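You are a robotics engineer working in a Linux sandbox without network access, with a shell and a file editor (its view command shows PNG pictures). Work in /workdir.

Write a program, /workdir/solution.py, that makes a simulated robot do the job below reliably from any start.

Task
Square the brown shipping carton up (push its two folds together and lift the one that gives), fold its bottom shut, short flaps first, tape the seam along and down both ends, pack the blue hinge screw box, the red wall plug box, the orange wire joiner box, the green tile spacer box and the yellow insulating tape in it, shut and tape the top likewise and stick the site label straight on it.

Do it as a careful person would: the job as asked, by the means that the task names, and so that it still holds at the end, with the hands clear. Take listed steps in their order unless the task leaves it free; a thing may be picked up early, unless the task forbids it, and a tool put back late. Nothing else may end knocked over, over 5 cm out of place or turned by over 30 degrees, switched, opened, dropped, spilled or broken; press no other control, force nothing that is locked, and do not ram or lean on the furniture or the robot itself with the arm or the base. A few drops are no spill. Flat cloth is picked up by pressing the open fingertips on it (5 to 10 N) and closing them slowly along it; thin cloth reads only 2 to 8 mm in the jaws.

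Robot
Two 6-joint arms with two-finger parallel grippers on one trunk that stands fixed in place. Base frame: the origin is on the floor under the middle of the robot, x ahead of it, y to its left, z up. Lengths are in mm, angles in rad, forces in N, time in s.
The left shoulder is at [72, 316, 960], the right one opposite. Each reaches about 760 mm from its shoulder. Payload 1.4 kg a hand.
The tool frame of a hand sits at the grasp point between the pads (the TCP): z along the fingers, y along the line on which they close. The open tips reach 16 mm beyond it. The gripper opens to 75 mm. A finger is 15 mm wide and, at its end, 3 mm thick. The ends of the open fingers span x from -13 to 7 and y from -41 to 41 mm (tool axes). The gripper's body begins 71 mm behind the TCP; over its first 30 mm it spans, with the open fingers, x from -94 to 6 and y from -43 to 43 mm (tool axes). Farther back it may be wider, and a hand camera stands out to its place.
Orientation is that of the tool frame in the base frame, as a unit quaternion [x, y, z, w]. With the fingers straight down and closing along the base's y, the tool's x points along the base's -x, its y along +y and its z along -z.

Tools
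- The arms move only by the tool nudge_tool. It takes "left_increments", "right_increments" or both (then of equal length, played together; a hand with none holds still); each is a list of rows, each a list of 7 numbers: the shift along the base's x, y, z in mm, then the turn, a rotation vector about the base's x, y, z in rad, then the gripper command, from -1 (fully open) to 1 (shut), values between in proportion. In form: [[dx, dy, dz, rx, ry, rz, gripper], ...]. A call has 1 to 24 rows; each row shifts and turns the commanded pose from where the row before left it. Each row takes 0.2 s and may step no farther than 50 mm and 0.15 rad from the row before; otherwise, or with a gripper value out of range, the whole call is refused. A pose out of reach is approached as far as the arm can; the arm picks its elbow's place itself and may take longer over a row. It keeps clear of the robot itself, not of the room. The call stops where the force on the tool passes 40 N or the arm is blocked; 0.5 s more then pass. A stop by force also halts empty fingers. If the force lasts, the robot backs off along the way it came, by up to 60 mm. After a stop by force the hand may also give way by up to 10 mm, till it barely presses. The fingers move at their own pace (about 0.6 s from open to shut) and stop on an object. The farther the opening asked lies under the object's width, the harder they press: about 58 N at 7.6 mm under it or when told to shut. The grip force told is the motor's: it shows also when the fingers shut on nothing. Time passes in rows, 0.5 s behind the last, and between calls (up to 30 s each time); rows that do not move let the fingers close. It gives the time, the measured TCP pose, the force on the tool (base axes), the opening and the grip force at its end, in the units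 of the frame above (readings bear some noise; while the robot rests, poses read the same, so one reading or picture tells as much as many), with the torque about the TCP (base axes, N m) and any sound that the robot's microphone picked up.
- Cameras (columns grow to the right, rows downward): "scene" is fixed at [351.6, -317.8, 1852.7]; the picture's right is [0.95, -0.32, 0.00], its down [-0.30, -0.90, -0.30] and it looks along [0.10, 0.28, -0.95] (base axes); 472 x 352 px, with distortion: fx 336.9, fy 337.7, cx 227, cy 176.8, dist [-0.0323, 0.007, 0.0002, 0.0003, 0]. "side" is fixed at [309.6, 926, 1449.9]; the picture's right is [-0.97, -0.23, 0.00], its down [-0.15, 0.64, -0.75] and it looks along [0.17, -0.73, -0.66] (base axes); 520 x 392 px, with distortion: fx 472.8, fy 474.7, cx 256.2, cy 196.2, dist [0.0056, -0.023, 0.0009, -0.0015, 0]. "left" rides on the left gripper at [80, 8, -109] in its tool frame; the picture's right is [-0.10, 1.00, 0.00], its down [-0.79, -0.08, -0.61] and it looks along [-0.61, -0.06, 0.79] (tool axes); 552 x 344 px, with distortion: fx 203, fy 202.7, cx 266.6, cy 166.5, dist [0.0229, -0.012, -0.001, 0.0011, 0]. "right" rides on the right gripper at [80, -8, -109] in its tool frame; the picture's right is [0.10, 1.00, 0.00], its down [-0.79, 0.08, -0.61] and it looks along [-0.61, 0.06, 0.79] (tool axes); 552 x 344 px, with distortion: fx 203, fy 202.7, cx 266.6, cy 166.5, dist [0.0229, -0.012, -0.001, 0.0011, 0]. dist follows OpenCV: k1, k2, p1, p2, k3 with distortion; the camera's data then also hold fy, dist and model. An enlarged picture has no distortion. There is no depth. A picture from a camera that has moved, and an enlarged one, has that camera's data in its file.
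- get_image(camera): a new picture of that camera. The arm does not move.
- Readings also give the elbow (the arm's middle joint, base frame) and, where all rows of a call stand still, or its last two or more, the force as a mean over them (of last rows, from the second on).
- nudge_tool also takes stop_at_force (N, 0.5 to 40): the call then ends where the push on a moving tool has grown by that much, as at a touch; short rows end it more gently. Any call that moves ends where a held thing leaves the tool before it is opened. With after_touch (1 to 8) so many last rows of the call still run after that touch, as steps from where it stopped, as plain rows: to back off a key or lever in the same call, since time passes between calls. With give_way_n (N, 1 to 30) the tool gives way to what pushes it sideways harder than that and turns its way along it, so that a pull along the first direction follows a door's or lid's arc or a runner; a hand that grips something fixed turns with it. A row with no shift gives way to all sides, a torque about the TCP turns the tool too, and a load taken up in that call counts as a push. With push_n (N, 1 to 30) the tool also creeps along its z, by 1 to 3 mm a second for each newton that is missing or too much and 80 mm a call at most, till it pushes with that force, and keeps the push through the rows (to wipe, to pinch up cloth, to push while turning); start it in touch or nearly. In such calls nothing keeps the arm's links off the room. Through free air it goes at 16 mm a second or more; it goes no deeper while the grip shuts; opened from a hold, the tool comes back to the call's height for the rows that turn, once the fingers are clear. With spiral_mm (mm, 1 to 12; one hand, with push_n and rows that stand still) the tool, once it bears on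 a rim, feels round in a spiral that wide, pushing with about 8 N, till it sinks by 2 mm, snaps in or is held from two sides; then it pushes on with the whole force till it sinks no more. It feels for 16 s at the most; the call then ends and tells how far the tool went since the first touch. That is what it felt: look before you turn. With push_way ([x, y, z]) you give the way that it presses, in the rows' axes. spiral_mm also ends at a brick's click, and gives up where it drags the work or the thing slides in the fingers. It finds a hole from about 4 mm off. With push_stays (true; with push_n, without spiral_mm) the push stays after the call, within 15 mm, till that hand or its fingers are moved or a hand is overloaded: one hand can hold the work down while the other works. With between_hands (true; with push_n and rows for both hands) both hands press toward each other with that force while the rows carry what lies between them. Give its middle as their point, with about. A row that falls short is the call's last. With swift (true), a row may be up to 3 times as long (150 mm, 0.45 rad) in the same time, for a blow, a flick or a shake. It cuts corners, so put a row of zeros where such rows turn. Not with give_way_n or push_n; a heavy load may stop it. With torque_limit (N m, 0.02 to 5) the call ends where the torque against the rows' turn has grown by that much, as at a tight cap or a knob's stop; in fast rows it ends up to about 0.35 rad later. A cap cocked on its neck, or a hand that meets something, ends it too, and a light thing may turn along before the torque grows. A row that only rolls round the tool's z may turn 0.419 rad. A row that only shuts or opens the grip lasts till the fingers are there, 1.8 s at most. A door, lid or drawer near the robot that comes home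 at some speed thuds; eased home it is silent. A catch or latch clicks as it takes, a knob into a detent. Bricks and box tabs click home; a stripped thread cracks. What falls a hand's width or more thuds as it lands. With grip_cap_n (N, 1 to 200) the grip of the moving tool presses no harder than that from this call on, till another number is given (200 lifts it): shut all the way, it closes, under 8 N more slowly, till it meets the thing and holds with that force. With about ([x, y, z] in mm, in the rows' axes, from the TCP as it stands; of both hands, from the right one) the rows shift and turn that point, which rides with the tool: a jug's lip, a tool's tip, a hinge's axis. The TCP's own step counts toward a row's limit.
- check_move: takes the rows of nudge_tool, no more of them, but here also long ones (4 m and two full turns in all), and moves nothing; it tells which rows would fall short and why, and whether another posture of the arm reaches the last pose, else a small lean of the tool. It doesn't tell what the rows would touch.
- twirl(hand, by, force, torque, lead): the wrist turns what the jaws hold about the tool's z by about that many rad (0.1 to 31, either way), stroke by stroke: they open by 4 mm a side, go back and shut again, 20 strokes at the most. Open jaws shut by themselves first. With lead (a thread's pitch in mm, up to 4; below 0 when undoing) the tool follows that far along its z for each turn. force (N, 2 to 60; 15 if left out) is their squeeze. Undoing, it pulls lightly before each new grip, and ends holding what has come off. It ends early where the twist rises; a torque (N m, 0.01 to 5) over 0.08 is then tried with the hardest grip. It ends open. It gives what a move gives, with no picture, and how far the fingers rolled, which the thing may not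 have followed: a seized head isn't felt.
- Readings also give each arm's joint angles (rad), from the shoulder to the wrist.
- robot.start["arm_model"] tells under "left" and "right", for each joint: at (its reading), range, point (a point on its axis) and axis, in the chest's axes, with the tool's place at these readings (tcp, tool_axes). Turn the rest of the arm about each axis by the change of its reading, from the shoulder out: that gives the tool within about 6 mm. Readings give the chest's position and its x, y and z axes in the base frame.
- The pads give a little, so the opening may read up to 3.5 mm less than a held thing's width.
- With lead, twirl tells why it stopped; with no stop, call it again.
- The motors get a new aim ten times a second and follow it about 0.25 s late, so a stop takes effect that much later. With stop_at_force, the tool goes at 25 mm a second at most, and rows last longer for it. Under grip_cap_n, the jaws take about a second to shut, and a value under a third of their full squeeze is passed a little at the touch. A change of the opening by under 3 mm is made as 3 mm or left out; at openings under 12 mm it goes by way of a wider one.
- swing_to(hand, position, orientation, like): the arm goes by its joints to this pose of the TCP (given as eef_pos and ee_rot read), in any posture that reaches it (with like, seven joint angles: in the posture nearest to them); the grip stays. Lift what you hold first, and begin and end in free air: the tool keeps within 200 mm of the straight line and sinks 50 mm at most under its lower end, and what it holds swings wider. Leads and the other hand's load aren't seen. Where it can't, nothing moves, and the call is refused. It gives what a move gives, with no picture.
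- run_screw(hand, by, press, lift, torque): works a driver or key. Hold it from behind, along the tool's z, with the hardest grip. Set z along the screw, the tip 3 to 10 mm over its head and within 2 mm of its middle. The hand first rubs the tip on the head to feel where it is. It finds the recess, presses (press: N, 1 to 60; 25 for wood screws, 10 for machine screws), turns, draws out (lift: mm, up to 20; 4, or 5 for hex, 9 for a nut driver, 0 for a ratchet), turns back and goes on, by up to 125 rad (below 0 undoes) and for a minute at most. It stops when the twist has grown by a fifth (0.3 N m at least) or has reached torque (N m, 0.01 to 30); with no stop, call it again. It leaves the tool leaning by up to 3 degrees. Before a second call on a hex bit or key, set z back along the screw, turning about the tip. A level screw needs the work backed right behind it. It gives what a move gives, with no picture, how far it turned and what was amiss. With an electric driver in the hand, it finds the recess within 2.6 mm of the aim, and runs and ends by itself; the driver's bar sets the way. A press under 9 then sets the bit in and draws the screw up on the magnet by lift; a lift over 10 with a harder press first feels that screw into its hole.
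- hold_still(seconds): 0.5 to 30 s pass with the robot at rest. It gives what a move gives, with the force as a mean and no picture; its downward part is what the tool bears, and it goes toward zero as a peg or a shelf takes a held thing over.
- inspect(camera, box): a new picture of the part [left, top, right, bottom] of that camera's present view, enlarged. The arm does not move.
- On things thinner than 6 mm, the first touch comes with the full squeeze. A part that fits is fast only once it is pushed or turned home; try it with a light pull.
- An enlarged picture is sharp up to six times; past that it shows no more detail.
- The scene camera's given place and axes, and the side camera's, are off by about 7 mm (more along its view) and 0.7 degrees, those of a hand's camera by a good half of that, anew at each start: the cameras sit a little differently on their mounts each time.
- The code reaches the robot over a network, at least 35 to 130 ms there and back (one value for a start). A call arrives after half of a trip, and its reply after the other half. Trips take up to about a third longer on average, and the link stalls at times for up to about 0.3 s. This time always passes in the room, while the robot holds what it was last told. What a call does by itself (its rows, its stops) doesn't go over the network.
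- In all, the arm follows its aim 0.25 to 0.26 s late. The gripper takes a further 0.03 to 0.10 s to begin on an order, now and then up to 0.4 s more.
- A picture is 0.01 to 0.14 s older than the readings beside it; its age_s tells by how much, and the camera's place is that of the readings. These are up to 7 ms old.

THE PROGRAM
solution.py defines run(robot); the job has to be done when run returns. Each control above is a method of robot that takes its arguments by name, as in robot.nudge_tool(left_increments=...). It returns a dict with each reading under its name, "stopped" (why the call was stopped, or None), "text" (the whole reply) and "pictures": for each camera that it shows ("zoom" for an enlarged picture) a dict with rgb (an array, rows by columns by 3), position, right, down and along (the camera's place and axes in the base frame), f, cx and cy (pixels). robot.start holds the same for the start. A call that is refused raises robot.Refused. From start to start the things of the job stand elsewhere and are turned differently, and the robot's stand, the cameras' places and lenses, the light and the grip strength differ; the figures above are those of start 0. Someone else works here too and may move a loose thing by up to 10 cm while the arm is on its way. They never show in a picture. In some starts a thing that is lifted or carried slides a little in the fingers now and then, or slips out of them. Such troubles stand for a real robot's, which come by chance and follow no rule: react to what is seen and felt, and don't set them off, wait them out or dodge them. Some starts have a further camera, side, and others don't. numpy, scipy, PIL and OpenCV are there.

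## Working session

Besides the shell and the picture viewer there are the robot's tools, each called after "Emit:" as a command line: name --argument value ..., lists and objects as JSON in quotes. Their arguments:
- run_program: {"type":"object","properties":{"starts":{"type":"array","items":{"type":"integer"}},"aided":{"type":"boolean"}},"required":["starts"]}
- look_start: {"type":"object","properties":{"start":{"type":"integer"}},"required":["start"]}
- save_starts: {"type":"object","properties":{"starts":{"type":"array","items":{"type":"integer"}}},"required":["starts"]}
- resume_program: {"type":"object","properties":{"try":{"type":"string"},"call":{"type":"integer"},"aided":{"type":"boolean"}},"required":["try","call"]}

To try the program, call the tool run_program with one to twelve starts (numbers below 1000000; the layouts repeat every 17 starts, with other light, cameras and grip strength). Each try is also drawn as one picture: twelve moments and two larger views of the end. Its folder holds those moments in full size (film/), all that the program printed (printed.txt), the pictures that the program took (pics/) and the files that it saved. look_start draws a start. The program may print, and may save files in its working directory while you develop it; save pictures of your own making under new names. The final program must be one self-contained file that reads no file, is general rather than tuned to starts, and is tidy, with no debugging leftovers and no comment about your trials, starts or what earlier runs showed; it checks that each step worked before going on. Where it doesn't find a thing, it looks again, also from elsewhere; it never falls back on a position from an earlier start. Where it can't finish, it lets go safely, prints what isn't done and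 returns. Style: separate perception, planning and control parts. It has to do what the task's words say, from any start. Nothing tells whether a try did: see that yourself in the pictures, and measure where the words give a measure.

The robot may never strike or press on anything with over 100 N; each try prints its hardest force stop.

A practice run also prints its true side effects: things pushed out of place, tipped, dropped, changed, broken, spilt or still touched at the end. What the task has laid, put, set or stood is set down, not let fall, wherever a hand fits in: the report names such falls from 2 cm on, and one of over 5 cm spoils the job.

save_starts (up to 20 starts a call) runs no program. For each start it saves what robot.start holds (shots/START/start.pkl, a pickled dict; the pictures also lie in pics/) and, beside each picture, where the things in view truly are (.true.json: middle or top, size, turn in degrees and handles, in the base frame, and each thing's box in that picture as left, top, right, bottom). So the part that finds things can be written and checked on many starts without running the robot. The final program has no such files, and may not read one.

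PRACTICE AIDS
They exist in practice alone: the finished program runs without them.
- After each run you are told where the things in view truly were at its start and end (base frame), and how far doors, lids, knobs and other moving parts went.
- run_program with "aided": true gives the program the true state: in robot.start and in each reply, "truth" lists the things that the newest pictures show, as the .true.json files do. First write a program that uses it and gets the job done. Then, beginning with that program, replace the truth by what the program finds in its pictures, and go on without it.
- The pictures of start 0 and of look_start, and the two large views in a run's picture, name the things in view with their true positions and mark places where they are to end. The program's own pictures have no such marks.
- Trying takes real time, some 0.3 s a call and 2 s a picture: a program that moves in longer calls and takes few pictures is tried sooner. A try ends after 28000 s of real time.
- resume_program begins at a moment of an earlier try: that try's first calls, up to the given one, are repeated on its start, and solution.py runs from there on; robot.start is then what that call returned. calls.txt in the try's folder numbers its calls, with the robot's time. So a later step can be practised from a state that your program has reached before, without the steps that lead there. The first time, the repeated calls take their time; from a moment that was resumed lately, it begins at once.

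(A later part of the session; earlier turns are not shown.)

```bash
cd /workdir && sed -n 330,630p src/p_steps.py; cat src/q_run.py
```

```text
def carry_gun(w, grip, opening, release, lying):
    """Carries the gun in a firm grip, lets the table bear it, and draws the fingers off its handle."""
    arms, gun = w.arms, w.room.gun
    arms.grip({'right': opening})
    w.travel('right', grip.backed(45))
    grip_handle(w, grip, opening, 200)
    note_gun_held(w, grip.inv() * gun)
    arms.go('right', grip.moved(45 * Z), step=12)
    w.travel('right', release.moved(45 * Z))
    arms.go('right', release, step=10)
    arms.load['right'], w.room.gun = None, lying
    arms.go('right', release, loose=True)
    arms.grip({'right': opening}, rows=3)
    arms.go('right', [release.backed(45), release.backed(45).moved(40 * Z)], step=15)


def push_gun(w, start, end, lying):
    w.arms.grip({'right': 0})
    w.travel('right', start.backed(45))
    w.room.gun = lying
    w.arms.go('right', [start, end, end.moved(12 * unit(start.p - end.p)), end.backed(45)], step=12)


def move_gun(w):
    """Brings the gun nearer to lying in its place: one on the wrong side is rolled a quarter turn, one hemmed in is got clear."""
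    carton, arm = w.carton(), w.arms.model['right']
    plan = plan_carrying_gun(arm, w.room, w.gun_home, w.arms.balls('left'))
    if plan:
        carry_gun(w, *plan)
    elif carton.y < SITE[1] + 100 and Obstacles(carton.boxes()).clearance(placed(GUN_BALLS, w.room.gun)) < 40:
        put_on_site(w, SITE + (0, 130))
    else:
        push_gun(w, *plan_pushing_gun(arm, w.room, w.gun_home, w.arms.balls('left')))


def gun_ready(w):
    """Whether the gun lies on its plate, in its place, with room for the fingers beside its handle."""
    gun = sight_gun(w)
    w.gun_home = w.gun_home or gun_place(w.room, gun)
    return norm(gun * HUB - w.gun_home * HUB) < 50 and gun.angle_to(w.gun_home) < 15 and room_beside_handle(w.room, gun, 32) > 3


TIDYING_GUN = Step('laying the tape gun in its place', move_gun, gun_ready, tries=7)


def take_gun(w):
    """Takes the gun lightly by the end of its handle and lifts it till it hangs; then grips it hard."""
    w.carry_out(PLACING)
    w.carry_out(TIDYING_GUN)
    require(norm(SITE - w.room.carton[:2]) < 40, 'the carton is off its place')
    gun = w.room.gun
    grip_handle(w, gun_grip(gun), opening_for_gun(w.room, gun), HOISTING_SQUEEZE)
    w.arms.go('right', hoisting_gun(gun), step=14, turn=5)
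    w.arms.grip({'right': 0}, cap=200, rows=3)
    note_gun_held(w, GUN_HELD)
    w.arms.shift('right', 40 * Z)


def gun_in_hand(w):
    return w.arms.load['right'] is not None and 16 < w.arms.width('right') < 27


def roll(w, K, *stations, step=12.0, **slant):
    """Takes the gun's roller through stations (y, z, lean, force)."""
    w.arms.go('right', [rolling(K, w.arms.load['right'].pose, *station, **slant) for station in stations], step=step)


def tape_right_half(w, shift):
    """The left hand presses the flaps shut while the gun runs along the seam to the right and down that end."""
    arms, carton, held = w.arms, w.carton(), measure_gun(w)
    K, shut, down = carton.pose.moved(shift), carton.but(upper=FOLDED), -6.5 * Z
    arms.grip({'left': PALM_OPENING})
    w.travel('left', palm(K, 38, 85, -45, 85))
    w.expect(shut)
    arms.go('left', [palm(K, 38, 85, -45, height, -press * Z) for height, press in ((50, 3), (25, 7), (0, 15))], step=12)
    w.suppose(shut)
    w.travel('right', rolling(K, held, 28, TOP + 35, 50))
    roll(w, K, (28, TOP + 12, 50), (28, TOP + 12, 50, down))
    roll(w, K, (-110, TOP + 12, 55, down))
    roll(w, K, (-110, TOP + 20, 58), (-END - 20, TOP + 12, 62), (-END - 18, TOP - 14, 65))
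    roll(w, K, (-END - 12, TOP - 14, 65), (-END - 12, TOP - 14, 65, 6 * Y))
    roll(w, K, (-END - 12, TOP - 55, 65, 6 * Y), step=8)
    roll(w, K, (-END - 16, TOP - 55, 65), (-END - 70, TOP - 40, 45), (-END - 90, TOP + 70, 30), step=25)
    arms.go('left', [palm(K, 38, 85, -45, 0, -4 * Z), palm(K, 38, 85, -45, 60)], step=20)
    w.travel('right', GUN_REST)


def tape_left_half(w, shift):
    """The left hand anchors the carton while the gun runs up the left end and on along the seam."""
    arms, K, held, down = w.arms, w.carton().pose.moved(shift), measure_gun(w), -7 * Z
    require(w.room.carton.upper == FOLDED, 'the tape does not hold the flaps down')
    arms.grip({'left': PALM_OPENING})
    w.travel('left', palm(K, -66, 0, -25, 30))
    arms.go('left', palm(K, -66, 0, -25, 0, -20 * Z).touch_first(), step=12)
    skew = left_end_skew(w.space('right', []), K, held)
    w.travel('right', rolling(K, held, END + 35, TOP - 46, 3, azimuth=5, skew=skew))
    arms.go('left', palm(K, -66, 0, -25, 0, vec(0, 3.5, -20)))
    roll(w, K, (END + 12, TOP - 48, 3), (END + 12, TOP - 48, 3, -6.5 * Y), azimuth=5, skew=skew)
    roll(w, K, (END + 12, TOP - 16, 3, -6.5 * Y), step=8, azimuth=5, skew=skew)
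    roll(w, K, (END + 20, TOP - 16, 8), (END + 18, TOP + 22, 18), azimuth=8, skew=skew)
    roll(w, K, (109, TOP + 22, 25), azimuth=8)
    roll(w, K, (109, TOP + 12, 25), (109, TOP + 12, 25, down), azimuth=8)
    roll(w, K, (15, TOP + 12, 25, down), azimuth=8)
    roll(w, K, (15, TOP + 45, 25), (-190, TOP + 60, 25), step=25)
    arms.go('left', [palm(K, -66, 0, -25, 0, -3 * Z), palm(K, -66, 0, -25, 40)], step=20)
    w.travel('right', GUN_REST)


def put_gun_back(w):
    """Stands the gun on its toe, loosens the grip and lets it swing back till it lies."""
    arms, home = w.arms, w.gun_home
    standing, swing = lowering_gun(home, measure_gun(w))
    w.travel('right', standing.moved(50 * Z))
    arms.go('right', standing, step=12)
    arms.load['right'], w.room.gun = None, home
    arms.grip({'right': 0}, cap=LOWERING_SQUEEZE, rows=3)
    arms.go('right', swing, step=14, turn=5)
    arms.grip({'right': opening_for_gun(w.room, home)})
    arms.shift('right', 90 * Z)


def tape_shut(w):
    """Takes the gun, runs it over each half of the seam that lacks tape, and puts it back."""
    shift = wobble(w.attempt, 7)
    w.carry_out(Step('taking the tape gun', take_gun, gun_in_hand))
    try:
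        for hand in w.untaped:
            (tape_left_half if hand == 'left' else tape_right_half)(w, shift)
    except Trouble:
        w.recover()
        raise
    finally:
        w.carry_out(Step('putting the tape gun back', put_gun_back, lambda w: not w.arms.load['right']))
        w.try_out(TIDYING_GUN)
        w.try_out(PLACING)


def taped(w):
    """Whether all of the seam and both ends show tape; notes the halves that do not."""
    carton = w.carton()

    def shown(hand):
        K, (seam, leg) = carton.pose, tape_cells(carton.pose, hand)
        return all(shows_tape(w.see(hand, np.vstack([cells + x * K.R[:, 0] for x in (-42, 0, 42)]), normal), K, cells)
                   for cells, normal in ((seam, Z), (leg, SIDE[hand] * K.R[:, 1])))

    w.untaped = [hand for hand in ('right', 'left') if carton.upper != FOLDED or not shown(hand)]
    return not w.untaped


# ======================================================================================
# CONTROL: packing
# ======================================================================================
def note_goods(w, chart, misfit=WELL_SEEN):
    """Notes those of the things yet to be packed that the chart shows on the table, and gives them."""
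    sightings = {goods: find_goods(chart, goods) for goods in GOODS if goods not in w.room.packed}
    seen = {goods: found.pose for goods, found in sightings.items() if found.misfit < misfit and not w.room.carton.covers(found.pose.p)}
    w.room.goods.update(seen)
    return seen


def search_goods(w, goods):
    """Looks for a thing all over the left side of the table; True if it is found."""
    w.room.goods.pop(goods, None)
    return any(goods in note_goods(w, Chart(views, *AREA['left'], TABLE_Z), 2 * WELL_SEEN) for views in w.sweep('left'))


def approach_goods(w, goods):
    """Brings the open hand over a thing and looks at it from there, till it is where it was expected; gives the plan."""
    w.arms.grip({'left': 75})
    for _ in range(4):
        require(goods in w.room.goods or search_goods(w, goods), 'the %s is not to be found' % goods.name)
        aimed, plan = w.room.goods[goods], plan_packing(w.arms.model['left'], w.room, goods)
        w.travel('left', plan.pick.backed(HOVER))
        chart = w.eyes.chart('left', aimed.p, 220)
        note_goods(w, chart)
        pose, misfit = find_goods(chart, goods)
        if pose and norm(pose.p - aimed.p) < 10 and (goods.round or abs(wrap(pose.yaw - aimed.yaw, 180)) < 10):
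            return plan._replace(pick=plan.pick.moved((pose.p - aimed.p) * (misfit < WELL_SEEN)))
        if misfit < 2 * WELL_SEEN:
            w.room.goods[goods] = pose
        else:
            del w.room.goods[goods]
    raise Trouble('the %s is not to be made out from the hand' % goods.name)


def pick_up(w, goods, plan):
    arms, (_, width, height) = w.arms, goods.size
    arms.go('left', plan.pick.backed(35), step=15)
    arms.go_on('left', [plan.pick], step=12)
    require(norm(arms.read('left').p - plan.pick.p) < 10, 'the fingers do not get round the %s' % goods.name)
    arms.grip({'left': 0}, cap=14, rows=5)
    require(height - 6 < arms.width('left') < width + 7, 'the %s is not between the fingers' % goods.name)
    held = plan.grip.inv()
    arms.load['left'] = Load(held, placed(goods_balls(goods), held), held.p, 1.0, goods)
    del w.room.goods[goods]
    arms.go('left', [plan.pick.moved(8 * Z), plan.pick.backed(50).moved(8 * Z)], step=15)


def set_down(w, goods, places):
    arms, room = w.arms, w.room
    opened = Space(arms.model['left'], hand_balls(goods.size[1] + SPARE), room.boxes())
    pose, _, place = setting_down(opened, goods, arms.load['left'].pose.inv(), places)
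    inside = room.carton.covers(place.p)
    way = w.space('left').way_up(pose.moved(2 * Z), 190 if inside else 70)
    w.travel('left', way[-1])
    arms.go('left', way[:4:-1], step=16)
    arms.go_on('left', way[4::-1], step=12)
    if arms.read('left').p[2] > pose.p[2] + 15:
        arms.go('left', way[3:], step=20)
        raise Trouble('the %s does not go down into its place' % goods.name)
    arms.load['left'] = None
    if inside:
        room.packed[goods] = room.carton.pose.inv() * place
    else:
        room.goods[goods] = place
    arms.grip({'left': arms.width('left') + SPARE + 2}, rows=2)
    arms.go('left', way[1:], step=20, loose=True)


def pack(w, goods):
    carton = w.carton()
    if w.arms.load['left']:
        return set_down(w, goods, [(carton.pose * slot).moved(wobble(w.attempt, 6)) for slot in slots(goods)])
    plan = approach_goods(w, goods)
    pick_up(w, goods, plan)
    set_down(w, goods, plan.places)


def packed(w, goods):
    """Whether the thing shows inside the carton or, having been left there, nowhere else."""
    room = w.room
    if w.arms.load['left'] or goods in room.goods:
        return False
    carton, left_at = w.carton(), room.packed.pop(goods, None)
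    spots = left_at * (corners((30, 20, 0)) + goods.size[2] / 2 * Z) if left_at else corners((110, 170, 0))
    if shows_goods(w.see('left', carton.pose * spots), carton, goods) or left_at and not search_goods(w, goods):
        room.packed[goods] = left_at or slots(goods)[0]
    return goods in room.packed


# ======================================================================================
# CONTROL: the label
# ======================================================================================
def sight_label(w):
    """Looks at the label on its feeder from the hand; if it is not there, at that whole side of the table."""
    for _ in range(3):
        aimed = w.room.feeder
        view = w.look('right', aimed * lattice(170, 130), enlarged=False)
        found = find_label(Chart([view], aimed.p[:2] - 200, aimed.p[:2] + 200, LABEL_Z, step=1.0))
        if found.misfit < WELL_SEEN:
            w.room.feeder = found.pose
            return found.pose
        w.room.feeder = w.search('right', find_label, LABEL_Z) or aimed
    raise Trouble('the label is not on its feeder')


def stick_label(w):
    """Peels the label off by its free end, lays it on the carton and presses it on."""
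    arms, place = w.arms, label_place(w.carton().pose)
    feeder = sight_label(w)
    pitch, azimuth = label_approach(w.space('right', w.room.boxes(without=('feeder', 'carton'))), feeder, place)
    arms.grip({'left': 0, 'right': 30})
    before = on_label_end(feeder, LABEL_GRIP, 0, azimuth, pitch, 35)
    w.travel('right', before)
    arms.settle('right', before)
    arms.shift('right', 35 * before.R[:, 2], step=10)
    arms.grip({'right': 0}, cap=20, rows=4)
    arms.go('right', on_label_end(feeder, LABEL_GRIP, 110, azimuth, pitch), step=8)
    arms.load['right'] = Load(Pose(), vec(0, 0, 50, 65)[None], TIP, 0.0)
    over = on_label_end(place, LABEL_GRIP + 15, 90, azimuth, pitch)
    w.travel('right', over)
    arms.settle('right', over)
    offset = arms.goal['right'].p - over.p
    arms.load['right'] = None
    arms.go('right', [on_label_end(place, LABEL_GRIP + x, z, azimuth, pitch).moved(offset) for x, z in ((15, 55), (7, 38), (2, 20), (0, 9))], step=8)

    def dab(*spots):
        arms.go('left', [on_label(place, x, y, z, press) for x, y in spots for z, press in ((20, 0), (2, 6), (2, 6), (20, 0))], step=15)

    w.travel('left', on_label(place, 45, 0, 40))
    dab((45, 0), (25, 0))
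    arms.go('left', [on_label(place, 5, 0, 20), on_label(place, 5, 0, 2, 10)], step=15)
    arms.grip({'right': 14}, rows=3)
    arms.go('right', [on_label_end(place, x, z, azimuth, pitch) for x, z in ((-55, 14), (-100, 14), (-120, 40))], step=6, loose=True)
    arms.go('left', on_label(place, 5, 0, 20))
    dab((-12, 0), (-30, 0), (-48, 0))
    arms.go('left', on_label(place, -48, 0, 60))


def labelled(w):
    carton = w.carton()
    top = carton.pose * (lattice(2 * FLANK, 2 * END) + TOP * Z)
    found = find_label(Chart([w.see('left', top)], top.min(0)[:2] - 10, top.max(0)[:2] + 10, top[0, 2], step=1.0))
    if found.misfit > 2 * WELL_SEEN:
        return False
    require(abs(wrap(found.pose.yaw - label_place(carton.pose).yaw, 180)) < 10, 'the label is stuck on askew')
    return True


# ======================================================================================
# CONTROL: the job
# ======================================================================================
def for_one(name, act, done, which):
    return Step(name, lambda w: act(w, which), lambda w: done(w, which))


def closing(end):
    """The steps that fold and tape one end of the carton."""
    return [PLACING, for_one("folding the %s's left flap" % end, fold_short_flap, short_flap_folded, 'left'),
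            PLACING, for_one("folding the %s's right flap" % end, fold_short_flap, short_flap_folded, 'right'),
            PLACING, Step("folding the %s's long flaps" % end, fold_long_flaps, long_flaps_folded),
            Step('taping the %s' % end, tape_shut, taped)]


STEPS = [Step('finding the things', look_round, things_found),
         Step('sliding the flat carton within reach', slide_flat_carton, flat_carton_placed),
         Step('squaring the carton up', square_up, squared),
         Step('standing it bottom up', stand_up, standing),
         *closing('bottom'),
         Step('laying it down', swing_over, swung_over),
         Step('standing it upright', stand_up, standing),
         PLACING,
         *(for_one('packing the ' + goods.name, pack, packed, goods) for goods in GOODS),
         *closing('top'),
         Step('sticking the label on', stick_label, labelled),
         TIDYING_GUN]


def let_go(w):
    """Sets down what the hands still hold and takes them out of the work."""
    def set_goods_down():
        if w.arms.load['left']:
            set_down(w, w.arms.load['left'].goods, clearing(w.room, w.arms.load['left'].goods))

    def set_gun_down():
        if w.arms.load['right']:
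            put_gun_back(w)

    for act in (w.recover, set_goods_down, set_gun_down, w.stand_back):
        try:
            act()
        except Trouble as trouble:
            print('While letting go: %s.' % trouble)


def run(robot):
    w = Work(robot)
    for index, step in enumerate(STEPS):
        try:
            w.carry_out(step)
        except Trouble as trouble:
            print('Gave up at %s: %s.' % (step.name, trouble))
            print('Not done: %s.' % '; '.join(dict.fromkeys(step.name for step in STEPS[index:])))
            break
    let_go(w)
```

```bash
cd /workdir && cat src/k_poses.py; head -25 src/a_geom.py; cat rep.py
```

```text
# ======================================================================================
# PLANNING: hand poses for the work on the carton (K is the carton's frame)
# ======================================================================================
SITE = vec(440, -15)  # where the carton stands while it is closed and packed: within both hands' reach
PARKED = vec(-1.45, -0.15, 1.75, 1.45, 1.57, 0)
READY = vec(-0.75, -0.1, 1.55, 1.2, 1.57, 0)
CALIBRATION_JOINTS = ((-0.46, 0.4, 2.04, 0.77, 0.91, 1.79), (0.0, 0.45, 1.3, 1.25, 1.57, 0.6), (0.72, 0.9, 1.01, 1.35, 1.53, 0.38),
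                      (0.63, 0.98, 0.8, 1.32, 1.46, -1.27), (0.82, 0.19, 2.36, -0.29, 1.53, -1.87),
                      (0.54, -0.22, 2.79, -0.29, 1.66, -1.88), (-0.86, 0.46, 1.86, 1.18, 0.79, -0.49))
CORNER = vec(5, 0, 16)  # the shut fingertips' corner on the camera's side
END_FLAP = {'left': LEFT, 'right': RIGHT}


def touch(frame, point, axes, force=(0, 0, 0), tip=TIP):
    """The tool pose that has `tip` at a point and pushes there with a force; all three are given in the frame."""
    return (frame * Pose(vec(*point) - axes @ tip, axes)).pushing(frame.R @ force, frame * point)


def wobble(attempt, size):
    """A small level shift that differs from one attempt to the next, so that a retry does not repeat a near miss."""
    return size * vec(cos(125 * attempt), sin(125 * attempt), 0) if attempt else 0 * Z


def flap_axes(flap, angle):
    """A flap's direction from its crease, and the normal of its outer face."""
    return cos(angle) * Z + sin(angle) * INWARD[flap], sin(angle) * Z - cos(angle) * INWARD[flap]


def on_flap(flap, angle, out, gap=0.0, y=0.0):
    """The point `out` from a flap's crease and `gap` off its middle layer."""
    crease = LONG_HINGE * Z - HALF_W * INWARD[flap] if flap in (NEAR, FAR) else SHORT_HINGE * Z - HALF_L * INWARD[flap]
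    way, normal = flap_axes(flap, angle)
    return crease + out * way + gap * normal + y * Y


def flat_site(room, arms):
    """Where to square the flat carton up: within both arms' reach, clear of the other things, and little moved."""
    now, boxes = room.carton, room.boxes(without=('carton',))
    everything, fixtures = Obstacles(boxes), Obstacles(room.boxes(without=('carton', *GOODS)))
    left, right = (Space(arms[hand], hand_balls(0), boxes) for hand in HANDS)
    rim = [(x, y, 12) for x, y in ((-137, -290), (137, -290), (137, 130), (-137, 130))]
    outline = np.vstack([beads(a, b, 4, 15) for a, b in zip(rim, rim[1:] + rim[:1])])

    def cost(carton):
        sliding = [(placed(outline, now.ground.blend(carton.ground, t)), 15 * t - 5) for t in (0.5, 1)]
        fixed, loose = (max(0, max(wanted - things.clearance(balls) for balls, wanted in sliding)) for things in (fixtures, everything))
        eases = (left.ease(wedge(carton, -150, 20), 14), left.ease(before_top_flap(carton.but(shear=0).pose), 6),
                 right.ease(at_right_fold(carton, -301, 10), 6))
        return 5 * fixed + loose + 4 * (26 - sum(eases)) + 0.5 * abs(carton.x - 485) + 0.2 * abs(carton.y - SITE[1]) + 2 * abs(carton.yaw)

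    best = min((now.but(x=x, y=y, yaw=yaw) for x in range(445, 516, 14) for y in range(-45, 130, 14) for yaw in (-8, 0, 8)), key=cost)
    near = norm(np.subtract(best[:2], now[:2])) < 16 and abs(best.yaw - now.yaw) < 5
    return now if near or cost(now) < cost(best) + 30 else best


def on_flat_carton(carton, hand, height, force=(0, 0, 0)):
    """A fingertip on one of the flat carton's two upper panels."""
    spot = vec(0, 50, 10) if hand == 'left' else vec(0, -180, 13)
    return touch(carton.ground, spot + height * Z, heading(72, -25 * SIDE[hand]), force)


def wedge(carton, x, z, force=(0, 0, 0)):
    """The left fingertips, pointing in between the flat carton's two layers of flaps."""
    return touch(carton.ground, (x, -25, z), tool_axes((1, 0, -1.1), Y), force)


def at_right_fold(carton, y, z, force=(0, 0, 0), lean=0.2):
    return touch(carton.ground, (-30, y, z), tool_axes((0.1, lean, -1), -X), force)


def raising_wall(carton, angle, force=(0, 0, 0)):
    """The right fingertips behind the right wall, which has been raised by that angle."""
    y, z = -120 + min(angle, 90) / 15 - 155 * cos(angle) - 6 * sin(angle), 155 * sin(angle) - 2
    return at_right_fold(carton, y, z, force, lean=0.2 + min(angle, 100) / 180)


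def on_top_flap(K, bend):
    """The left hand's grip on the lying carton's topmost flap, which is bent up by that angle."""
    grip = Pose(on_flap(FAR, 0, FLAP - 18), tool_axes((0, -sin(52), -cos(52)), Y))
    return K * grip.turned(rot(Y, bend), on_flap(FAR, 0, 0))


def astride_top_flap(K):
    return Pose(on_top_flap(K, 0).p + 3 * Z, on_top_flap(K, 25).R)


def before_top_flap(K):
    return astride_top_flap(K).moved(42 * K.R[:, 2] + 14 * Z)


def tipping_up(carton):
    """The left hand's way that lifts the lying carton by its topmost flap and stands it on the site."""
    K, edge, path = carton.pose, vec(-FLANK, 0, -carton.depth), []
    for angle, lift, t in ((9, 2, 0), (18, 8, 0), (30, 15, 0.4), (45, 15, 0.7), (60, 15, 1), (70, 10, 1), (80, 4, 1), (90, 0, 1)):
        R = rot(Z, (1 - t) * carton.yaw) @ rot(Y, angle - 90)
        foot = (1 - t) * (K * edge) + t * vec(SITE[0] - FLANK, SITE[1], 0)
        hand = on_top_flap(Pose(vec(*foot[:2], TABLE_Z + lift) - R @ edge, R), max(25 - angle, 8 * cos(angle)))
        path.append(hand.pushing(1.2 * Z if lift else 0 * Z, hand.p))
    return path


def on_standing_flap(carton, hand):
    """A grip from above on the upright short flap at a hand's end."""
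    return carton.pose * Pose(on_flap(END_FLAP[hand], 0, FLAP - 14), heading(70, carton.shear))


def on_end_wall(K, hand, x, z, gap=0.0, press=0.0, lift=0.0, pitch=8):
    """A fingertip on the wall at a hand's end; it does not slip as long as it is nearly level."""
    s = SIDE[hand]
    return touch(K, (x, s * (END + gap), z), heading(pitch, -68 * s, -90 * s), (0, -s * press, lift), vec(-3, 0, 16))


def stopping(K, hand, gap=0.0, press=0.0):
    """A fingertip that keeps the carton from sliding toward it."""
    return on_end_wall(K, hand, 0, 35, gap, press, pitch=15)


def on_short_flap(K, hand, angle, gap=2.0, push=0.0):
    """A fingertip on the short flap at a hand's end; it stays nearly level, so as not to slip, while the flap is steep."""
    flap, pitch = END_FLAP[hand], np.interp(angle, (0, 45, 70, 90, 120), (8, 12, 40, 60, 75))
    force = -push * (flap_axes(flap, min(angle, 90))[1] + 0.3 * Z)
    return touch(K, on_flap(flap, angle, 70 - angle / 13, gap), heading(pitch, -72 * SIDE[hand]), force, CORNER)


def folding_short_flap(K, hand, angle):
    """One hand folds its short flap to an angle while the other keeps the carton from sliding away."""
    push = min(1 + angle / 4, 3.8 + angle / 60)
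    return {hand: on_short_flap(K, hand, angle, push=push), OTHER[hand]: stopping(K, OTHER[hand], press=max(0, push * cos(angle)))}


def bridging(K, height, press=0.0):
    """The right hand laid over both short flaps, to hold them down with its fingertips and its back edge."""
    point = vec(-47, 60, SHORT_HINGE + CARD / 2 + height)
    axes = rot(Z, 15) @ rot(Y, -10) @ heading(48, 90, 180)
    return touch(K, point, axes, -press / 2 * Z, vec(-13, 0, 16)).pushing(-press / 2 * Z, K * (point - 100 * Y))


def on_far_flap_end(K, angle, bending=False):
    """The left hand's pinch on the end of the far flap; bending it, the hand pushes nearly straight down."""
    way, normal = flap_axes(FAR, angle)
    across = 6.4 * min(1, 0.3 + angle / 10)
    force = -across * normal - min(9, across * cos(angle) / max(sin(angle), 0.01)) * way if bending else 0 * Z
    return touch(K, on_flap(FAR, angle, 55, y=HALF_L - 35), tool_axes(-sin(65) * Y - cos(65) * way, -way), force, vec(0, 0, 16))


def on_far_flap(K, angle, gap=3.0, press=0.0):
    return touch(K, on_flap(FAR, angle, 62, gap, -30), heading(55, 70, 90), -press * Z, CORNER)


def on_near_flap(K, angle, gap=3.0, press=0.0):
    point = on_flap(NEAR, angle, 72 - angle / 15, gap, angle / 3 - 5)
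    return touch(K, point, heading(35, -45), -press * flap_axes(NEAR, angle)[1], CORNER)


PALM_OPENING = 60


def palm(K, x, y, azimuth, height=0.0, force=(0, 0, 0)):
    """The flat of the left hand's lower finger on the closed flaps."""
    tip = vec(-3, -PALM_OPENING / 2 - 3, 16)
    pose = touch(K, (x, y, TOP + height), heading(19, azimuth, 90), tip=tip)
    return pose.pushing(K.R @ force, pose * (tip - 15 * Z))


# ======================================================================================
# PLANNING: the tape gun and the label
# ======================================================================================
GUN_GRIP = vec(-29, 0, 7)  # where on its handle the gun is taken
PADS = vec(-3, 0, 6)       # where in the tool frame it pivots between the fingers
# The gun's slope, raised on its toe, and the hand's pitch. While the gun is steep the hand hardly turns, lest it drag the toe along.
GUN_SWING = ((0, 90), (4, 90), (11, 88), (19, 80), (26, 70), (33, 55), (39, 36), (45, 19), (52, 9), (60, 2), (69, -3))
# For each side that the gun may lie on: the roll and the slope at which to let go of it, and the side that it settles on then.
RIGHTING = {0: ((0, 0, 0),), 90: ((35, 0, 0), (48, 0, 0)), -90: ((-35, 0, 0), (-48, 0, 0)), 180: ((-100, 8, -90),), -180: ((-100, 8, -90),)}
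GUN_REST = Pose((470, -400, 1110), heading(2))
GUN_SHOWN = Pose((440, -490, 970), rot(X, 80) @ rot(Y, 90)) * GUN_HELD.inv()
ROLLER_AIM = ((-END - 10, -110, 110, END + 10), (9, 15, 2, 6))  # along the seam: by how much the soft wrist leaves the roller short of it
LABEL_GRIP = -40.0


def gun_grip(gun):
    return level_pose(*gun.p, gun.yaw) * Pose(GUN_GRIP, heading(90))


def room_beside_handle(room, gun, opening):
    return Obstacles(room.boxes(without=('gun',))).clearance(placed(hand_balls(opening), gun_grip(gun)))


def opening_for_gun(room, gun):
    """As wide as the things beside the gun's handle allow."""
    return next((opening for opening in (44, 40, 36) if room_beside_handle(room, gun, opening) > 8), 32)


def gun_place(room, gun):
    """Where to put the gun back: where it lay, or a little aside where that leaves the hand more room."""
    others = Obstacles(room.boxes(without=('gun',)))

    def ease(place):
        free = min(20, room_beside_handle(room, place, 44), others.clearance(placed(GUN_BALLS, place)))
        return free - norm(place.p - gun.p) / 4 - place.angle_to(gun) / 2

    return max((gun * level_pose(0, aside, 0, turn) for aside in range(-30, 31, 3) for turn in (-8, -4, 0, 4, 8)), key=ease)


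def hand_ease(arm, pose, opening, boxes, other_arm):
    """The room that the hand has at a pose near the table, and on its way there."""
    space = Space(arm, hand_balls(opening), boxes, other_arm)
    return min(15, Obstacles(boxes).clearance(placed(space.outline, pose)), 4 * space.ease(pose, 4), space.ease(pose.backed(45), 15))


def plan_carrying_gun(arm, room, home, other_arm):
    """A firm grip on the gun's handle, the opening for it, where to let go, and how the gun will lie then; or None."""
    gun, others = room.gun, room.boxes(without=('gun',))
    obstacles = Obstacles(others)

    def grips():
        for along, pitch, turn, tilt in itertools.product((35, 18, 0, -25, -45), (90, 70, 50), (0, 180), (0, -15, 15)):
            grip = Pose(gun * (along * X) + 4 * Z, rot(gun.R[:, 0], tilt) @ heading(pitch, gun.yaw + turn))
            free = {opening: hand_ease(arm, grip, opening, room.boxes(without=('handle',)), other_arm) for opening in (48, 40, 34)}
            opening = max(free, key=lambda opening: free[opening] + opening / 2)
            if free[opening] > 2:
                yield free[opening] + along / 4 + opening / 2 - 2 * abs(tilt), grip, opening

    def places():
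        spots = [level_pose(x, y, 0, yaw) for x in range(380, 561, 60) for y in range(-480, -199, 40) for yaw in range(-90, 61, 30)]
        for (roll, slope, rest), spot in itertools.product(RIGHTING[roll_of(gun)], [level_pose(*home.p[:2], 0, home.yaw)] + spots):
            held, lying = spot * resting_gun(roll, slope), spot * resting_gun(rest)
            free = min(obstacles.clearance(np.vstack([placed(GUN_BALLS, held), placed(GUN_BALLS, lying)])), room_beside_handle(room, lying, 40))
            if free > (20 if roll else 2) and (roll or norm(lying.p - gun.p) > 15):
                yield min(free, 45 if roll else 2) - norm(lying.p - home.p) / 5 - abs(spot.yaw - home.yaw) / 4, held, lying

    for (_, grip, opening), (_, held, lying) in sorted(itertools.product(grips(), places()), key=lambda move: -move[0][0] - move[1][0]):
        release = held * gun.inv() * grip
        if release.R[2, 2] < 0 and arm.margin([release, release.moved(45 * Z)]) > 0.1 and hand_ease(arm, release, opening, others, other_arm) > 4:
            return grip, opening, release, lying
    return None


def plan_pushing_gun(arm, room, home, other_arm):
    """Where the shut fingertips start and end a push on the gun's roll that brings it clear of its neighbours, and where it will lie."""
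    gun, others = room.gun, room.boxes(without=('gun',))
    roll, obstacles = Pose((*(gun * (HUB * (1, 1, 0)))[:2], TABLE_Z + 32)), Obstacles(others)

    def pushes():
        for azimuth, far in itertools.product(range(0, 360, 15), (50, 80, 110)):
            way = rot(Z, azimuth) @ X
            before, midway, after = (obstacles.clearance(placed(GUN_BALLS, gun.moved(share * far * way))) for share in (0, 0.5, 1))
            pushed = gun.moved(far * way)
            if min(midway, after) > min(before, 10) and 340 < pushed.p[0] < max(540, gun.p[0]):
                yield min(after, 50) + min(room_beside_handle(room, pushed, 44), 20) - norm(pushed.p - home.p) / 3, way, far

    for _, way, far in sorted(pushes(), key=lambda push: -push[0]):
        for run_up, pitch, azimuth, twist in itertools.product((80, 105), (70, 55), (0, 30, -30, 60), (0, 90, -90)):
            start, end = (touch(roll, by * way, heading(pitch, azimuth, twist)) for by in (-run_up, far - 55))
            if hand_ease(arm, start, 0, room.boxes(), other_arm) > 2 and hand_ease(arm, end, 0, others, other_arm) > 5:
                return start, end, gun.moved(far * way)
    raise Trouble('there is no way to move the tape gun from where it lies')


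def tilting_gun(lying, pivot, slope, pitch, borne):
    """The right hand's pose that has the gun, which pivots about a point of its own, raised on its toe."""
    point, axes = lying.turned(rot(lying.R[:, 1], slope), lying * GUN_TOE) * pivot, heading(pitch, lying.yaw)
    return Pose(point - axes @ PADS, axes).pushing(borne * Z, point)


def hoisting_gun(gun):
    """The right hand's way that raises the lightly held handle and turns under it, till the gun hangs from the fingers."""
    return [tilting_gun(gun, gun.inv() * gun_grip(gun) * PADS, slope, pitch, 2.3 + slope / 60) for slope, pitch in GUN_SWING[1:]]


def lowering_gun(home, held):
    """The way back: the hand's pose that stands the gun on its toe, and those that lay it down."""
    pivot, bend = held.inv() * PADS, deg(math.atan2(held.R[0, 0], held.R[2, 0]))
    first = np.clip(64 - bend, -4, 12)
    return (tilting_gun(home, pivot, bend + first, first, 0),
            [tilting_gun(home, (pivot[0], 0, np.interp(slope, (0, 60), (-2, pivot[2]))), slope, max(pitch, first), 0.6)
             for slope, pitch in GUN_SWING[::-1] if slope < bend + first - 3])


def rolling(K, held, y, z, lean, force=(0, 0, 0), azimuth=0.0, skew=0.0):
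    """The right hand's pose that has the gun's roller over the seam at y, z; its handle leans to the right, and back by `skew`."""
    x = np.interp(y, *ROLLER_AIM)
    gun = touch(K, (x, y, z), rot(Y, -skew) @ rot(Z, azimuth) @ rot(X, lean) @ rot(Y, 90), force, ROLLER)
    tool = gun * held.inv()
    return Pose(tool.p, tool.R, gun.loads)


def left_end_skew(space, K, held):
    """The skew that leaves the right arm the most reach and the most room while the gun runs up the left end."""
    def ease(skew):
        joints = [space.arm.joints(rolling(K, held, END + y, TOP + z, 3, azimuth=5, skew=skew)) for y, z in ((35, -46), (12, -16))]
        return min(min(space.clearance(q), 100 * joint_margin(q)) for q in joints)

    return max(range(-9, 18, 2), key=ease)


def label_place(K):
    return K * level_pose(-41, 0, TOP, 90)


def on_label_end(label, x, z, azimuth, pitch=18.0, back=0.0):
    """The right hand's pinch on the label's free end."""
    return touch(label, (x, 0, z), heading(pitch, azimuth, 90), tip=vec(-3, 0, 16 + back))


def label_approach(space, feeder, place):
    """The pitch and the azimuth of the right hand that leave it room and reach at the feeder and at the carton."""
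    def ease(way):
        pitch, azimuth = way
        poses = [on_label_end(feeder, LABEL_GRIP, z, azimuth, pitch, back) for z, back in ((0, 35), (0, 0), (110, 0))]
        poses += [on_label_end(place, x, z, azimuth, pitch) for x, z in ((-27, 90), (-40, 9), (-120, 40))]
        return min(space.ease(pose, 12) for pose in poses) - (pitch - 18) / 5 - abs(azimuth) / 20

    return max(itertools.product((18, 22, 26, 30, 35, 45), range(-40, 51, 10)), key=ease)


def on_label(label, x, y, z, press=0.0):
    return touch(label, (x, y, z), heading(50, -140), -press * Z)


# ======================================================================================
# PLANNING: packing
# ======================================================================================
FLOOR = 2 * CARD - TOP  # height of the carton's floor in its frame
SPARE = 8               # by how much the fingers open to let go
HOVER = 70              # from how far the hand takes its last look at a thing
# The boxes lie two by two on the floor; the roll lies on either pair. Each spot is x, y and the height of what is under it.
SPOTS = dict(zip(GOODS, ([(46, -70, 0)], [(-30, -68, 0)], [(46, 34, 0)], [(-29, 35, 0)], [(8, 15, 36), (8, -40, 40), (8, -60, 40)])))

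# grip: the tool in the thing's frame; pick: the tool's pose; places: where the thing may go
Taking = collections.namedtuple('Taking', 'ease grip pick places')


def slots(goods):
    """The poses, in the carton's frame, that a thing may be packed in."""
    return [level_pose(x, y, FLOOR + under + goods.size[2] / 2, 90) for x, y, under in SPOTS[goods]]


def goods_balls(goods):
    length, width, height = goods.size
    if goods.round:
        return np.column_stack([ring((0, 0, 0), (length - height) / 2)[::3], np.full(11, height / 2)])
    ends = corners(vec(length, width, height) - 8)
    return np.vstack([beads(a, b, 4, 15) for a, b in zip(ends[:4], ends[4:])])


def grips(goods):
    """Ways to hold a thing across its width, from above, each with how awkward it is."""
    height = goods.size[2]
    for tilt, along in itertools.product((-3, 0, 5, 10, 15, 20, 25, 30, 40, 50), (0,) if goods.round else (-26, -13, 0, 13, 26)):
        rise = max(height / 2 - 3 - tilt / 10, 20 - height / 2 + 6 * sin(abs(tilt)))
        yield abs(tilt) / 15 + abs(along) / 20, Pose((along, 0, rise), heading(90 - tilt, 180))


def setting_down(space, goods, grip, places):
    """The easiest tool pose that sets a thing down at one of the places, if need be tipped on its lower edge; its ease and the place."""
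    poses = [((place * Pose(R=rot(X, lean))).moved(goods.size[1] / 2 * sin(abs(lean)) * Z) * grip, lean, place)
             for place in places for lean in (0, -6, 6, -12, 12, -18, 18)]
    return max(((pose, space.ease(pose, 7) - abs(lean) / 12, place) for pose, lean, place in poses), key=lambda way: way[1])


def plan_taking(arm, room, goods, places):
    """Of the grips that suit setting a thing down at one of the places, the best for taking it from where it lies."""
    boxes, lying = room.boxes(without=(goods,)), room.goods[goods]
    picking, placing = Space(arm, hand_balls(75), boxes), Space(arm, hand_balls(goods.size[1] + SPARE), boxes)
    options = [(setting_down(placing, goods, grip, places)[1], strain, grip) for strain, grip in grips(goods)]
    least, plans = max(option[0] for option in options) - 4, []
    for place_ease, strain, grip in options:
        for turn, lean in itertools.product(range(0, 360, 20 if goods.round else 180), (0, -8, 8, -16, 16, -24, 24)):
            if place_ease > least:
                pick = lying * Pose(R=rot(Z, turn) @ rot(X, lean)) * grip
                lowest = min((pick * vec(-3, side, 16))[2] for side in (-39, 39))
                pick = pick.moved(max(0, TABLE_Z + 4 - lowest) * Z)
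                ease = min(picking.ease(pick, 7), picking.ease(pick.backed(HOVER), 7)) - lean ** 2 / (20 if goods.round else 80)
                plans.append((ease + place_ease - strain, Taking(ease, grip, pick, places)))
    return max(plans, key=lambda plan: plan[0])[1]


def clearing(room, goods):
    """Poses at a free spot of the table near the left arm, where a thing can be set down to take it anew."""
    others = Obstacles(room.boxes(without=(goods,)))
    spots = [vec(x, y, TABLE_Z + goods.size[2] / 2) for x in range(390, 560, 20) for y in range(220, 420, 20)]
    spot = max(spots, key=lambda spot: min(105, others.clearance(np.append(spot, 0)[None])) - norm(spot[:2] - (440, 300)) / 20)
    return [level_pose(*spot, yaw) for yaw in (180, 150, 210)]


def plan_packing(arm, room, goods):
    """How to take a thing, and where to put it: in the carton or, if no grip suits that, nearer on the table."""
    direct = plan_taking(arm, room, goods, [room.carton.pose * slot for slot in slots(goods)])
    roundabout = direct if direct.ease > 0 else plan_taking(arm, room, goods, clearing(room, goods))
    plan = roundabout if roundabout.ease > direct.ease + 3 else direct
    require(plan.ease > -20, 'the %s is out of reach' % goods.name)
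    return plan
"""Makes up a shipping carton, packs it, tapes it shut and labels it, with two arms.

The file has four parts: models (geometry, robot, things), perception, planning and control.
Lengths are in mm and forces in N. Joint angles are in rad, all other angles in degrees.
"""
import collections
import copy
import functools
import itertools
import math
import re

import cv2
import numpy as np
from scipy.optimize import least_squares
from scipy.spatial import ConvexHull
from scipy.spatial.distance import cdist
from scipy.spatial.transform import Rotation


class Trouble(Exception):
    """Something did not go as planned."""


def require(condition, complaint):
"""helpers for editing the sources"""
import re
def sub(f,a,b,n=1):
    p='/workdir/src/'+f; s=open(p).read(); assert s.count(a)>=1,('missing',a); assert n==0 or s.count(a)==n,('count',s.count(a),a); open(p,'w').write(s.replace(a,b))
def fn(f,name,new):
    """replaces a top-level function or class"""
    p='/workdir/src/'+f; s=open(p).read(); m=re.search(r'^(def|class) %s\b.*?(?=^\n\n\S|\Z)'%name,s,re.S|re.M); assert m,name
    new=new.strip('\n'); open(p,'w').write(s[:m.start()]+(new+'\n'+s[m.end():] if new else s[m.end():].lstrip('\n')))
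def meth(f,name,new):
    p='/workdir/src/'+f; s=open(p).read(); ms=list(re.finditer(r'^    def %s\(.*?(?=^\n    def |^\n    @|^\n\n\S|\Z)'%name,s,re.S|re.M)); assert len(ms)==1,name; m=ms[0]
    new=new.strip('\n'); open(p,'w').write(s[:m.start()]+(new+'\n'+s[m.end():] if new else s[m.end()+1:]))
```

```bash
cd /workdir && cat src/z_dev.py | sed -n 1,187p | cut -c1-190
```

```text
# ---- development layer (never part of the final program) ----
import glob, io, os, pickle, sys, time, traceback
np.set_printoptions(precision=0, suppress=True, linewidth=220)
_LOG = open('log.txt', 'w')
SLOW = RENUMBER = None; TRIES = 4
LAST_STEP, SNAP, SNAP_CAMS, ASSIST, FORCE = 99, None, ('side',), set(), set()
def log(*a):
    print(*a, file=_LOG); _LOG.flush()
def fmt(v, k=0): return '(' + ' '.join('%.*f' % (k, x) for x in v) + ')'
def cfmt(c): return 'none' if c is None else '%s%s y%.1f s%.0f %s' % ('L' if c.lying else 'S', fmt(c[:2]), c.yaw, c.shear, fmt(c.upper))
def where():
    fr = sys._getframe(2)
    while fr.f_back and (fr.f_code.co_name in ('go', 'go_on', 'shift', 'settle', 'travel', 'roll', 'stand_back', 'dab', 'move', 'play', 'grip', 'picture', 'chart', 'look', 'see', 'call', '_r
        last = fr.f_code.co_name; fr = fr.f_back
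    return '%s:%d' % (fr.f_code.co_name, fr.f_lineno - fr.f_code.co_firstlineno)
def true_carton(T, top):
    f = T.get('carton')
    if not f: return None
    walls = sorted((t for k, t in T.items() if k.endswith(' wall')), key=lambda t: -t['n'])
    now = 2 if not walls else walls[0]['now'] if 'back' not in walls[0]['name'] else 180 - walls[0]['now']
    shear, yaw, lying = (90 - now if top else now - 90), wrap(f['yaw'] + 90, 180), f['tilt'] < 45 or f['tilt'] > 135
    if lying: d = vec(0, -2 * INNER_W * sin(shear) if top else 0, 0)
    else: d = vec(INNER_W * cos(shear) + CARD / 2, INNER_W * sin(shear), 0) * (-1 if top else 1)
    p = f['centre'] + rot(Z, yaw) @ d
    names = ('back', 'front', 'left', 'right') if top else ('front', 'back', 'left', 'right')
    upper = tuple(T.get('carton %s %s flap' % (n, 'top' if top else 'bottom'), {}).get('now', 0) for n in names)
    return Carton(p[0], p[1], yaw, lying, FLAT if shear < -85 else shear, upper, FOLDED if top else UP)

class Spy:
    def __init__(self, robot):
        self._r = robot; self.start = robot.start; self.Refused = robot.Refused
        self.n = self.moved_at = 0; self.truth = {}; self.w = None; self.shown = ''; self.hist = []; self.busy = False
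        self._take(robot.start)
    def _take(self, r):
        for t in r.get('truth', []): self.truth[t['name'].replace('brown shipping ', '')] = dict(t, n=self.n)
    def top(self):
        T = self.truth
        return bool(self.w and self.w.room.carton and self.w.room.carton.lower == FOLDED)
    def carton(self, top=None): return true_carton(self.truth, self.top() if top is None else top)
    def __getattr__(self, name):
        f = getattr(self._r, name)
        def call(**kw):
            r = f(**kw); self.n += 1; self._take(r); at = where()
            if name == 'check_move':
                if 'fall short' in r['text']: log('#%d %s w0.0 CHECK %s' % (self.n, at, r['text'][:150].replace('\n', ' ')))
                return r
            self.hist.append((self.n, name, at, kw, {k: v for k, v in r.items() if k != 'pictures'}))
            if name in ('nudge_tool', 'hold_still'):
                self.moved_at = self.n; A = self.w.arms; s = ''
                extra = [l for l in r['text'].split('\n') if not l.startswith(('left_', 'right_', 'chest', 'time_s')) and 'joints allow' not in l and 'stops so far' not in l]
                for h in HANDS:
                    if h + '_increments' in kw:
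                        P = A.model[h].tool(np.delete(np.array(r[h + '_joint angles'], float), 2))
                        s += ' %s%s e%s F%s w%.1f' % (h[0].upper(), fmt(P * TIP), fmt(P * TIP - A.goal[h] * TIP), fmt(r[h + '_wrist_force']), r[h + '_grip_width'])
                c = self.carton(); t = self.truth.get('carton')
                c = c and cfmt(c) + (' tilt%d' % t['tilt'] if t['tilt'] not in (0, 90, 180) else '')
                log('#%d %s%s%s' % (self.n, at, s, ' | ' + c if c and c != self.shown else ''), *extra); self.shown = c
            return r
        return call
    def snap(self, name, cam='side', at=None, size=520):
        if cam not in self.start['pictures'] and cam not in self.cams: cam = 'scene'
        if cam in HANDS: p = self.get_image(camera=cam)['pictures'][cam]; v = View(p, self.w.eyes.place(cam))
        else:
            at = vec(*self.w.room.carton[:2], 850) if at is None else at
            p = self.inspect(camera=cam, box=View(self.cams[cam]).window(corners((size * .6,) * 3) + at))['pictures']['zoom']
            v = View(p, self.w.eyes.scene if cam == 'scene' else None)
        cv2.imwrite('s%04d_%s_%s.png' % (self.n, name.replace(':', '-'), cam), p['rgb'][..., ::-1])
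        return v

def _dump(obj, name):
    class P(pickle.Pickler):
        def persistent_id(self, o):
            if o is SPY: return 'robot'
            if isinstance(o, type) and globals().get(o.__name__) is o: return o.__name__
    import copyreg
    def enc(o):
        if o is SPY: return ('@robot',)
        if isinstance(o, tuple) and hasattr(o, '_fields'): return ('@nt', type(o).__name__, [enc(x) for x in o])
        if isinstance(o, tuple): return ('@t', [enc(x) for x in o])
        if isinstance(o, list): return [enc(x) for x in o]
        if isinstance(o, dict): return ('@d', [(enc(k), enc(v)) for k, v in o.items()])
        if globals().get(type(o).__name__) is type(o):
            if id(o) in memo: return ('@ref', id(o))
            memo[id(o)] = o
            return ('@o', type(o).__name__, id(o), {k: enc(v) for k, v in o.__dict__.items()})
        return o
    memo = {}
    pickle.dump(enc(obj), open(name, 'wb'))
def _load(name, robot=None):
    memo = {}
    def dec(o):
        if isinstance(o, list): return [dec(x) for x in o]
        if not isinstance(o, tuple): return o
        if o[0] == '@robot': return robot
        if o[0] == '@nt': return globals()[o[1]](*dec(o[2]))
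        if o[0] == '@t': return tuple(dec(o[1]))
        if o[0] == '@d': return {dec(k): dec(v) for k, v in o[1]}
        if o[0] == '@ref': return memo[o[1]]
        x = memo[o[2]] = object.__new__(globals()[o[1]]); x.__dict__.update({k: dec(v) for k, v in o[3].items()}); return x
    return dec(pickle.load(open(name, 'rb')))
def _key(r): return '%.1f_%d' % (r['time_s'], round(1000 * sum(abs(x) for h in HANDS for x in r[h + '_joint angles'])))

_picture = Eyes.picture
def _pic(self, camera, points=None):
    v = _picture(self, camera, points)
    _dump(dict(view=v, truth=SPY.truth, balls=self.hidden(), tools={h: self.body.read(h) for h in HANDS}, room=SPY.w.room, guesses=SPY.w.guesses,
               widths={h: self.body.width(h) for h in HANDS}), 'p%04d_%s_%s.pkl' % (SPY.n, where().split(':')[0], camera))
    return v
Eyes.picture = _pic
FITS = []; _fit = fit_carton
def fit_carton(*a, **k):
    r = _fit(*a, **k); FITS.append(r[1]); return r
_carton = Eyes.carton
def _see_carton(self, guesses, *a, **k):
    try: c = _carton(self, guesses, *a, **k)
    except Trouble:
        if 'carton' not in ASSIST: raise
        c = None
    t = SPY.carton(c.lower == FOLDED if c else guesses[0].lower == FOLDED)
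    log('   SEEN', cfmt(c), ' TRUE', cfmt(t), 'fits', fmt(FITS[:4], 2), len(FITS), '%.2f' % max(FITS)); FITS.clear()
    if t and min(t.upper) > 85: t = t.but(upper=FOLDED)
    if t and c and (norm(np.subtract(c[:2], t[:2])) > 8 or abs(c.yaw - t.yaw) > 2.5 or abs(c.shear - t.shear) > 4 or np.abs(np.subtract(c.upper, t.upper))[:2 if min(t.upper[:2]) > 35 else 4]
        log('   !! carton seen wrongly'); c = None if 'carton' in ASSIST else c
    return c or t
Eyes.carton = _see_carton
_move = Arms.move
def _moved(self, goals, **k):
    at = where(); legs = [goals]
    if SLOW and re.search(SLOW, at) and sys._getframe(2).f_code.co_name != 'travel':
        G = {h: g if isinstance(g, list) else [g] for h, g in goals.items()}
        legs = [{h: g[min(i, len(g) - 1)] for h, g in G.items()} for i in range(max(map(len, G.values())))]
    for leg in legs:
        try: _move(self, leg, **k)
        finally:
            if SNAP and re.search(SNAP, at):
                for cam in SNAP_CAMS: SPY.snap(at, cam)
Arms.move = _moved
_require = require
def require(c, why):
    if not c: log('   !! TROUBLE at', where(), why)
    _require(c, why)
def report_things(w):
    T = SPY.truth; s = []
    for g, p in w.room.goods.items():
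        t = T.get(g.name)
        if t: s.append('%s %s %.0f' % (g.name[:3], fmt(p.p - t['centre']), wrap(p.yaw - t['yaw'], 180)))
    t = T.get('red tape gun')
    if t and w.room.gun: s.append('gun %s %.1f' % (fmt((w.room.gun * vec(90, 17, 0)) - t['centre']), wrap(w.room.gun.yaw - t['yaw'])))
    t = T.get('site label')
    if t and w.room.feeder: s.append('label %s %.1f' % (fmt(w.room.feeder.p - t['centre']), wrap(w.room.feeder.yaw - t['yaw'] - 90)))
    log('   THINGS', ', '.join(s), '| carton', cfmt(w.room.carton), 'TRUE', cfmt(SPY.carton()), '| board', w.room.board and fmt(w.room.board.p))
def after_step(w, i):
    if i == 0: report_things(w)
def before_all(w): pass
def _traced(i, step):
    def act(w):
        _dump((i, SPY.moved_at, w, SPY.truth, SPY.cams), 'ck_%s.pkl' % _key(w.arms.reply))
        log('== %d %s (resume at %d, t=%.0f)' % (i, step.name, SPY.moved_at, w.arms.reply['time_s']))
        try: step.act(w)
        except Trouble as e: log('   !! step failed:', e); w.room.carton and SPY.snap('fail', 'side', size=700); raise
        after_step(w, i)
    return step._replace(act=act)
def run(robot):
    global SPY
    SPY = Spy(robot); first = 0; t0 = time.process_time()
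    found = sorted(glob.glob('/workdir/runs/*/ck_%s.pkl' % _key(robot.start)), key=os.path.getmtime) if robot.start['time_s'] > 0.5 else []
    if found:
        first, SPY.n, w, T, SPY.cams = _load(found[0], SPY); SPY.truth = dict(T, **SPY.truth); SPY.moved_at = SPY.n; log('resumed from', found[0])
    else:
        w = Work(SPY); SPY.cams = {k: v for k, v in robot.start['pictures'].items() if k not in HANDS}
    SPY.w = w; i = first; w.room.__dict__.setdefault('packed', {}); w.__dict__.setdefault('attempt', 0); w.__dict__.setdefault('untaped', ('right', 'left'))
    if RENUMBER and found: first = i = RENUMBER
    try:
        before_all(w)
        for i, step in enumerate(STEPS):
            if first <= i <= LAST_STEP:
                if i in FORCE or (found and i == first): FORCE.discard(i); once = [False]; step = step._replace(done=lambda w, d=step.done, once=once: once.pop() if once else d(w))
                w.carry_out(_traced(i, step)._replace(tries=min(step.tries, TRIES) if TRIES < 4 else step.tries))
        w.stand_back(); _dump((min(LAST_STEP, i) + 1, SPY.moved_at, w, SPY.truth, SPY.cams), 'ck_%s.pkl' % _key(w.arms.reply))
        log('== end (resume at %d)' % SPY.moved_at); print('reached the end, cpu %.0f' % (time.process_time() - t0))
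    except Trouble as e:
        log('GAVE UP', e); print('gave up at', i, STEPS[i].name, e)
    except Exception:
        log(traceback.format_exc()); print(traceback.format_exc().splitlines()[-1])
    pickle.dump(SPY.hist, open('hist.pkl', 'wb'))
```

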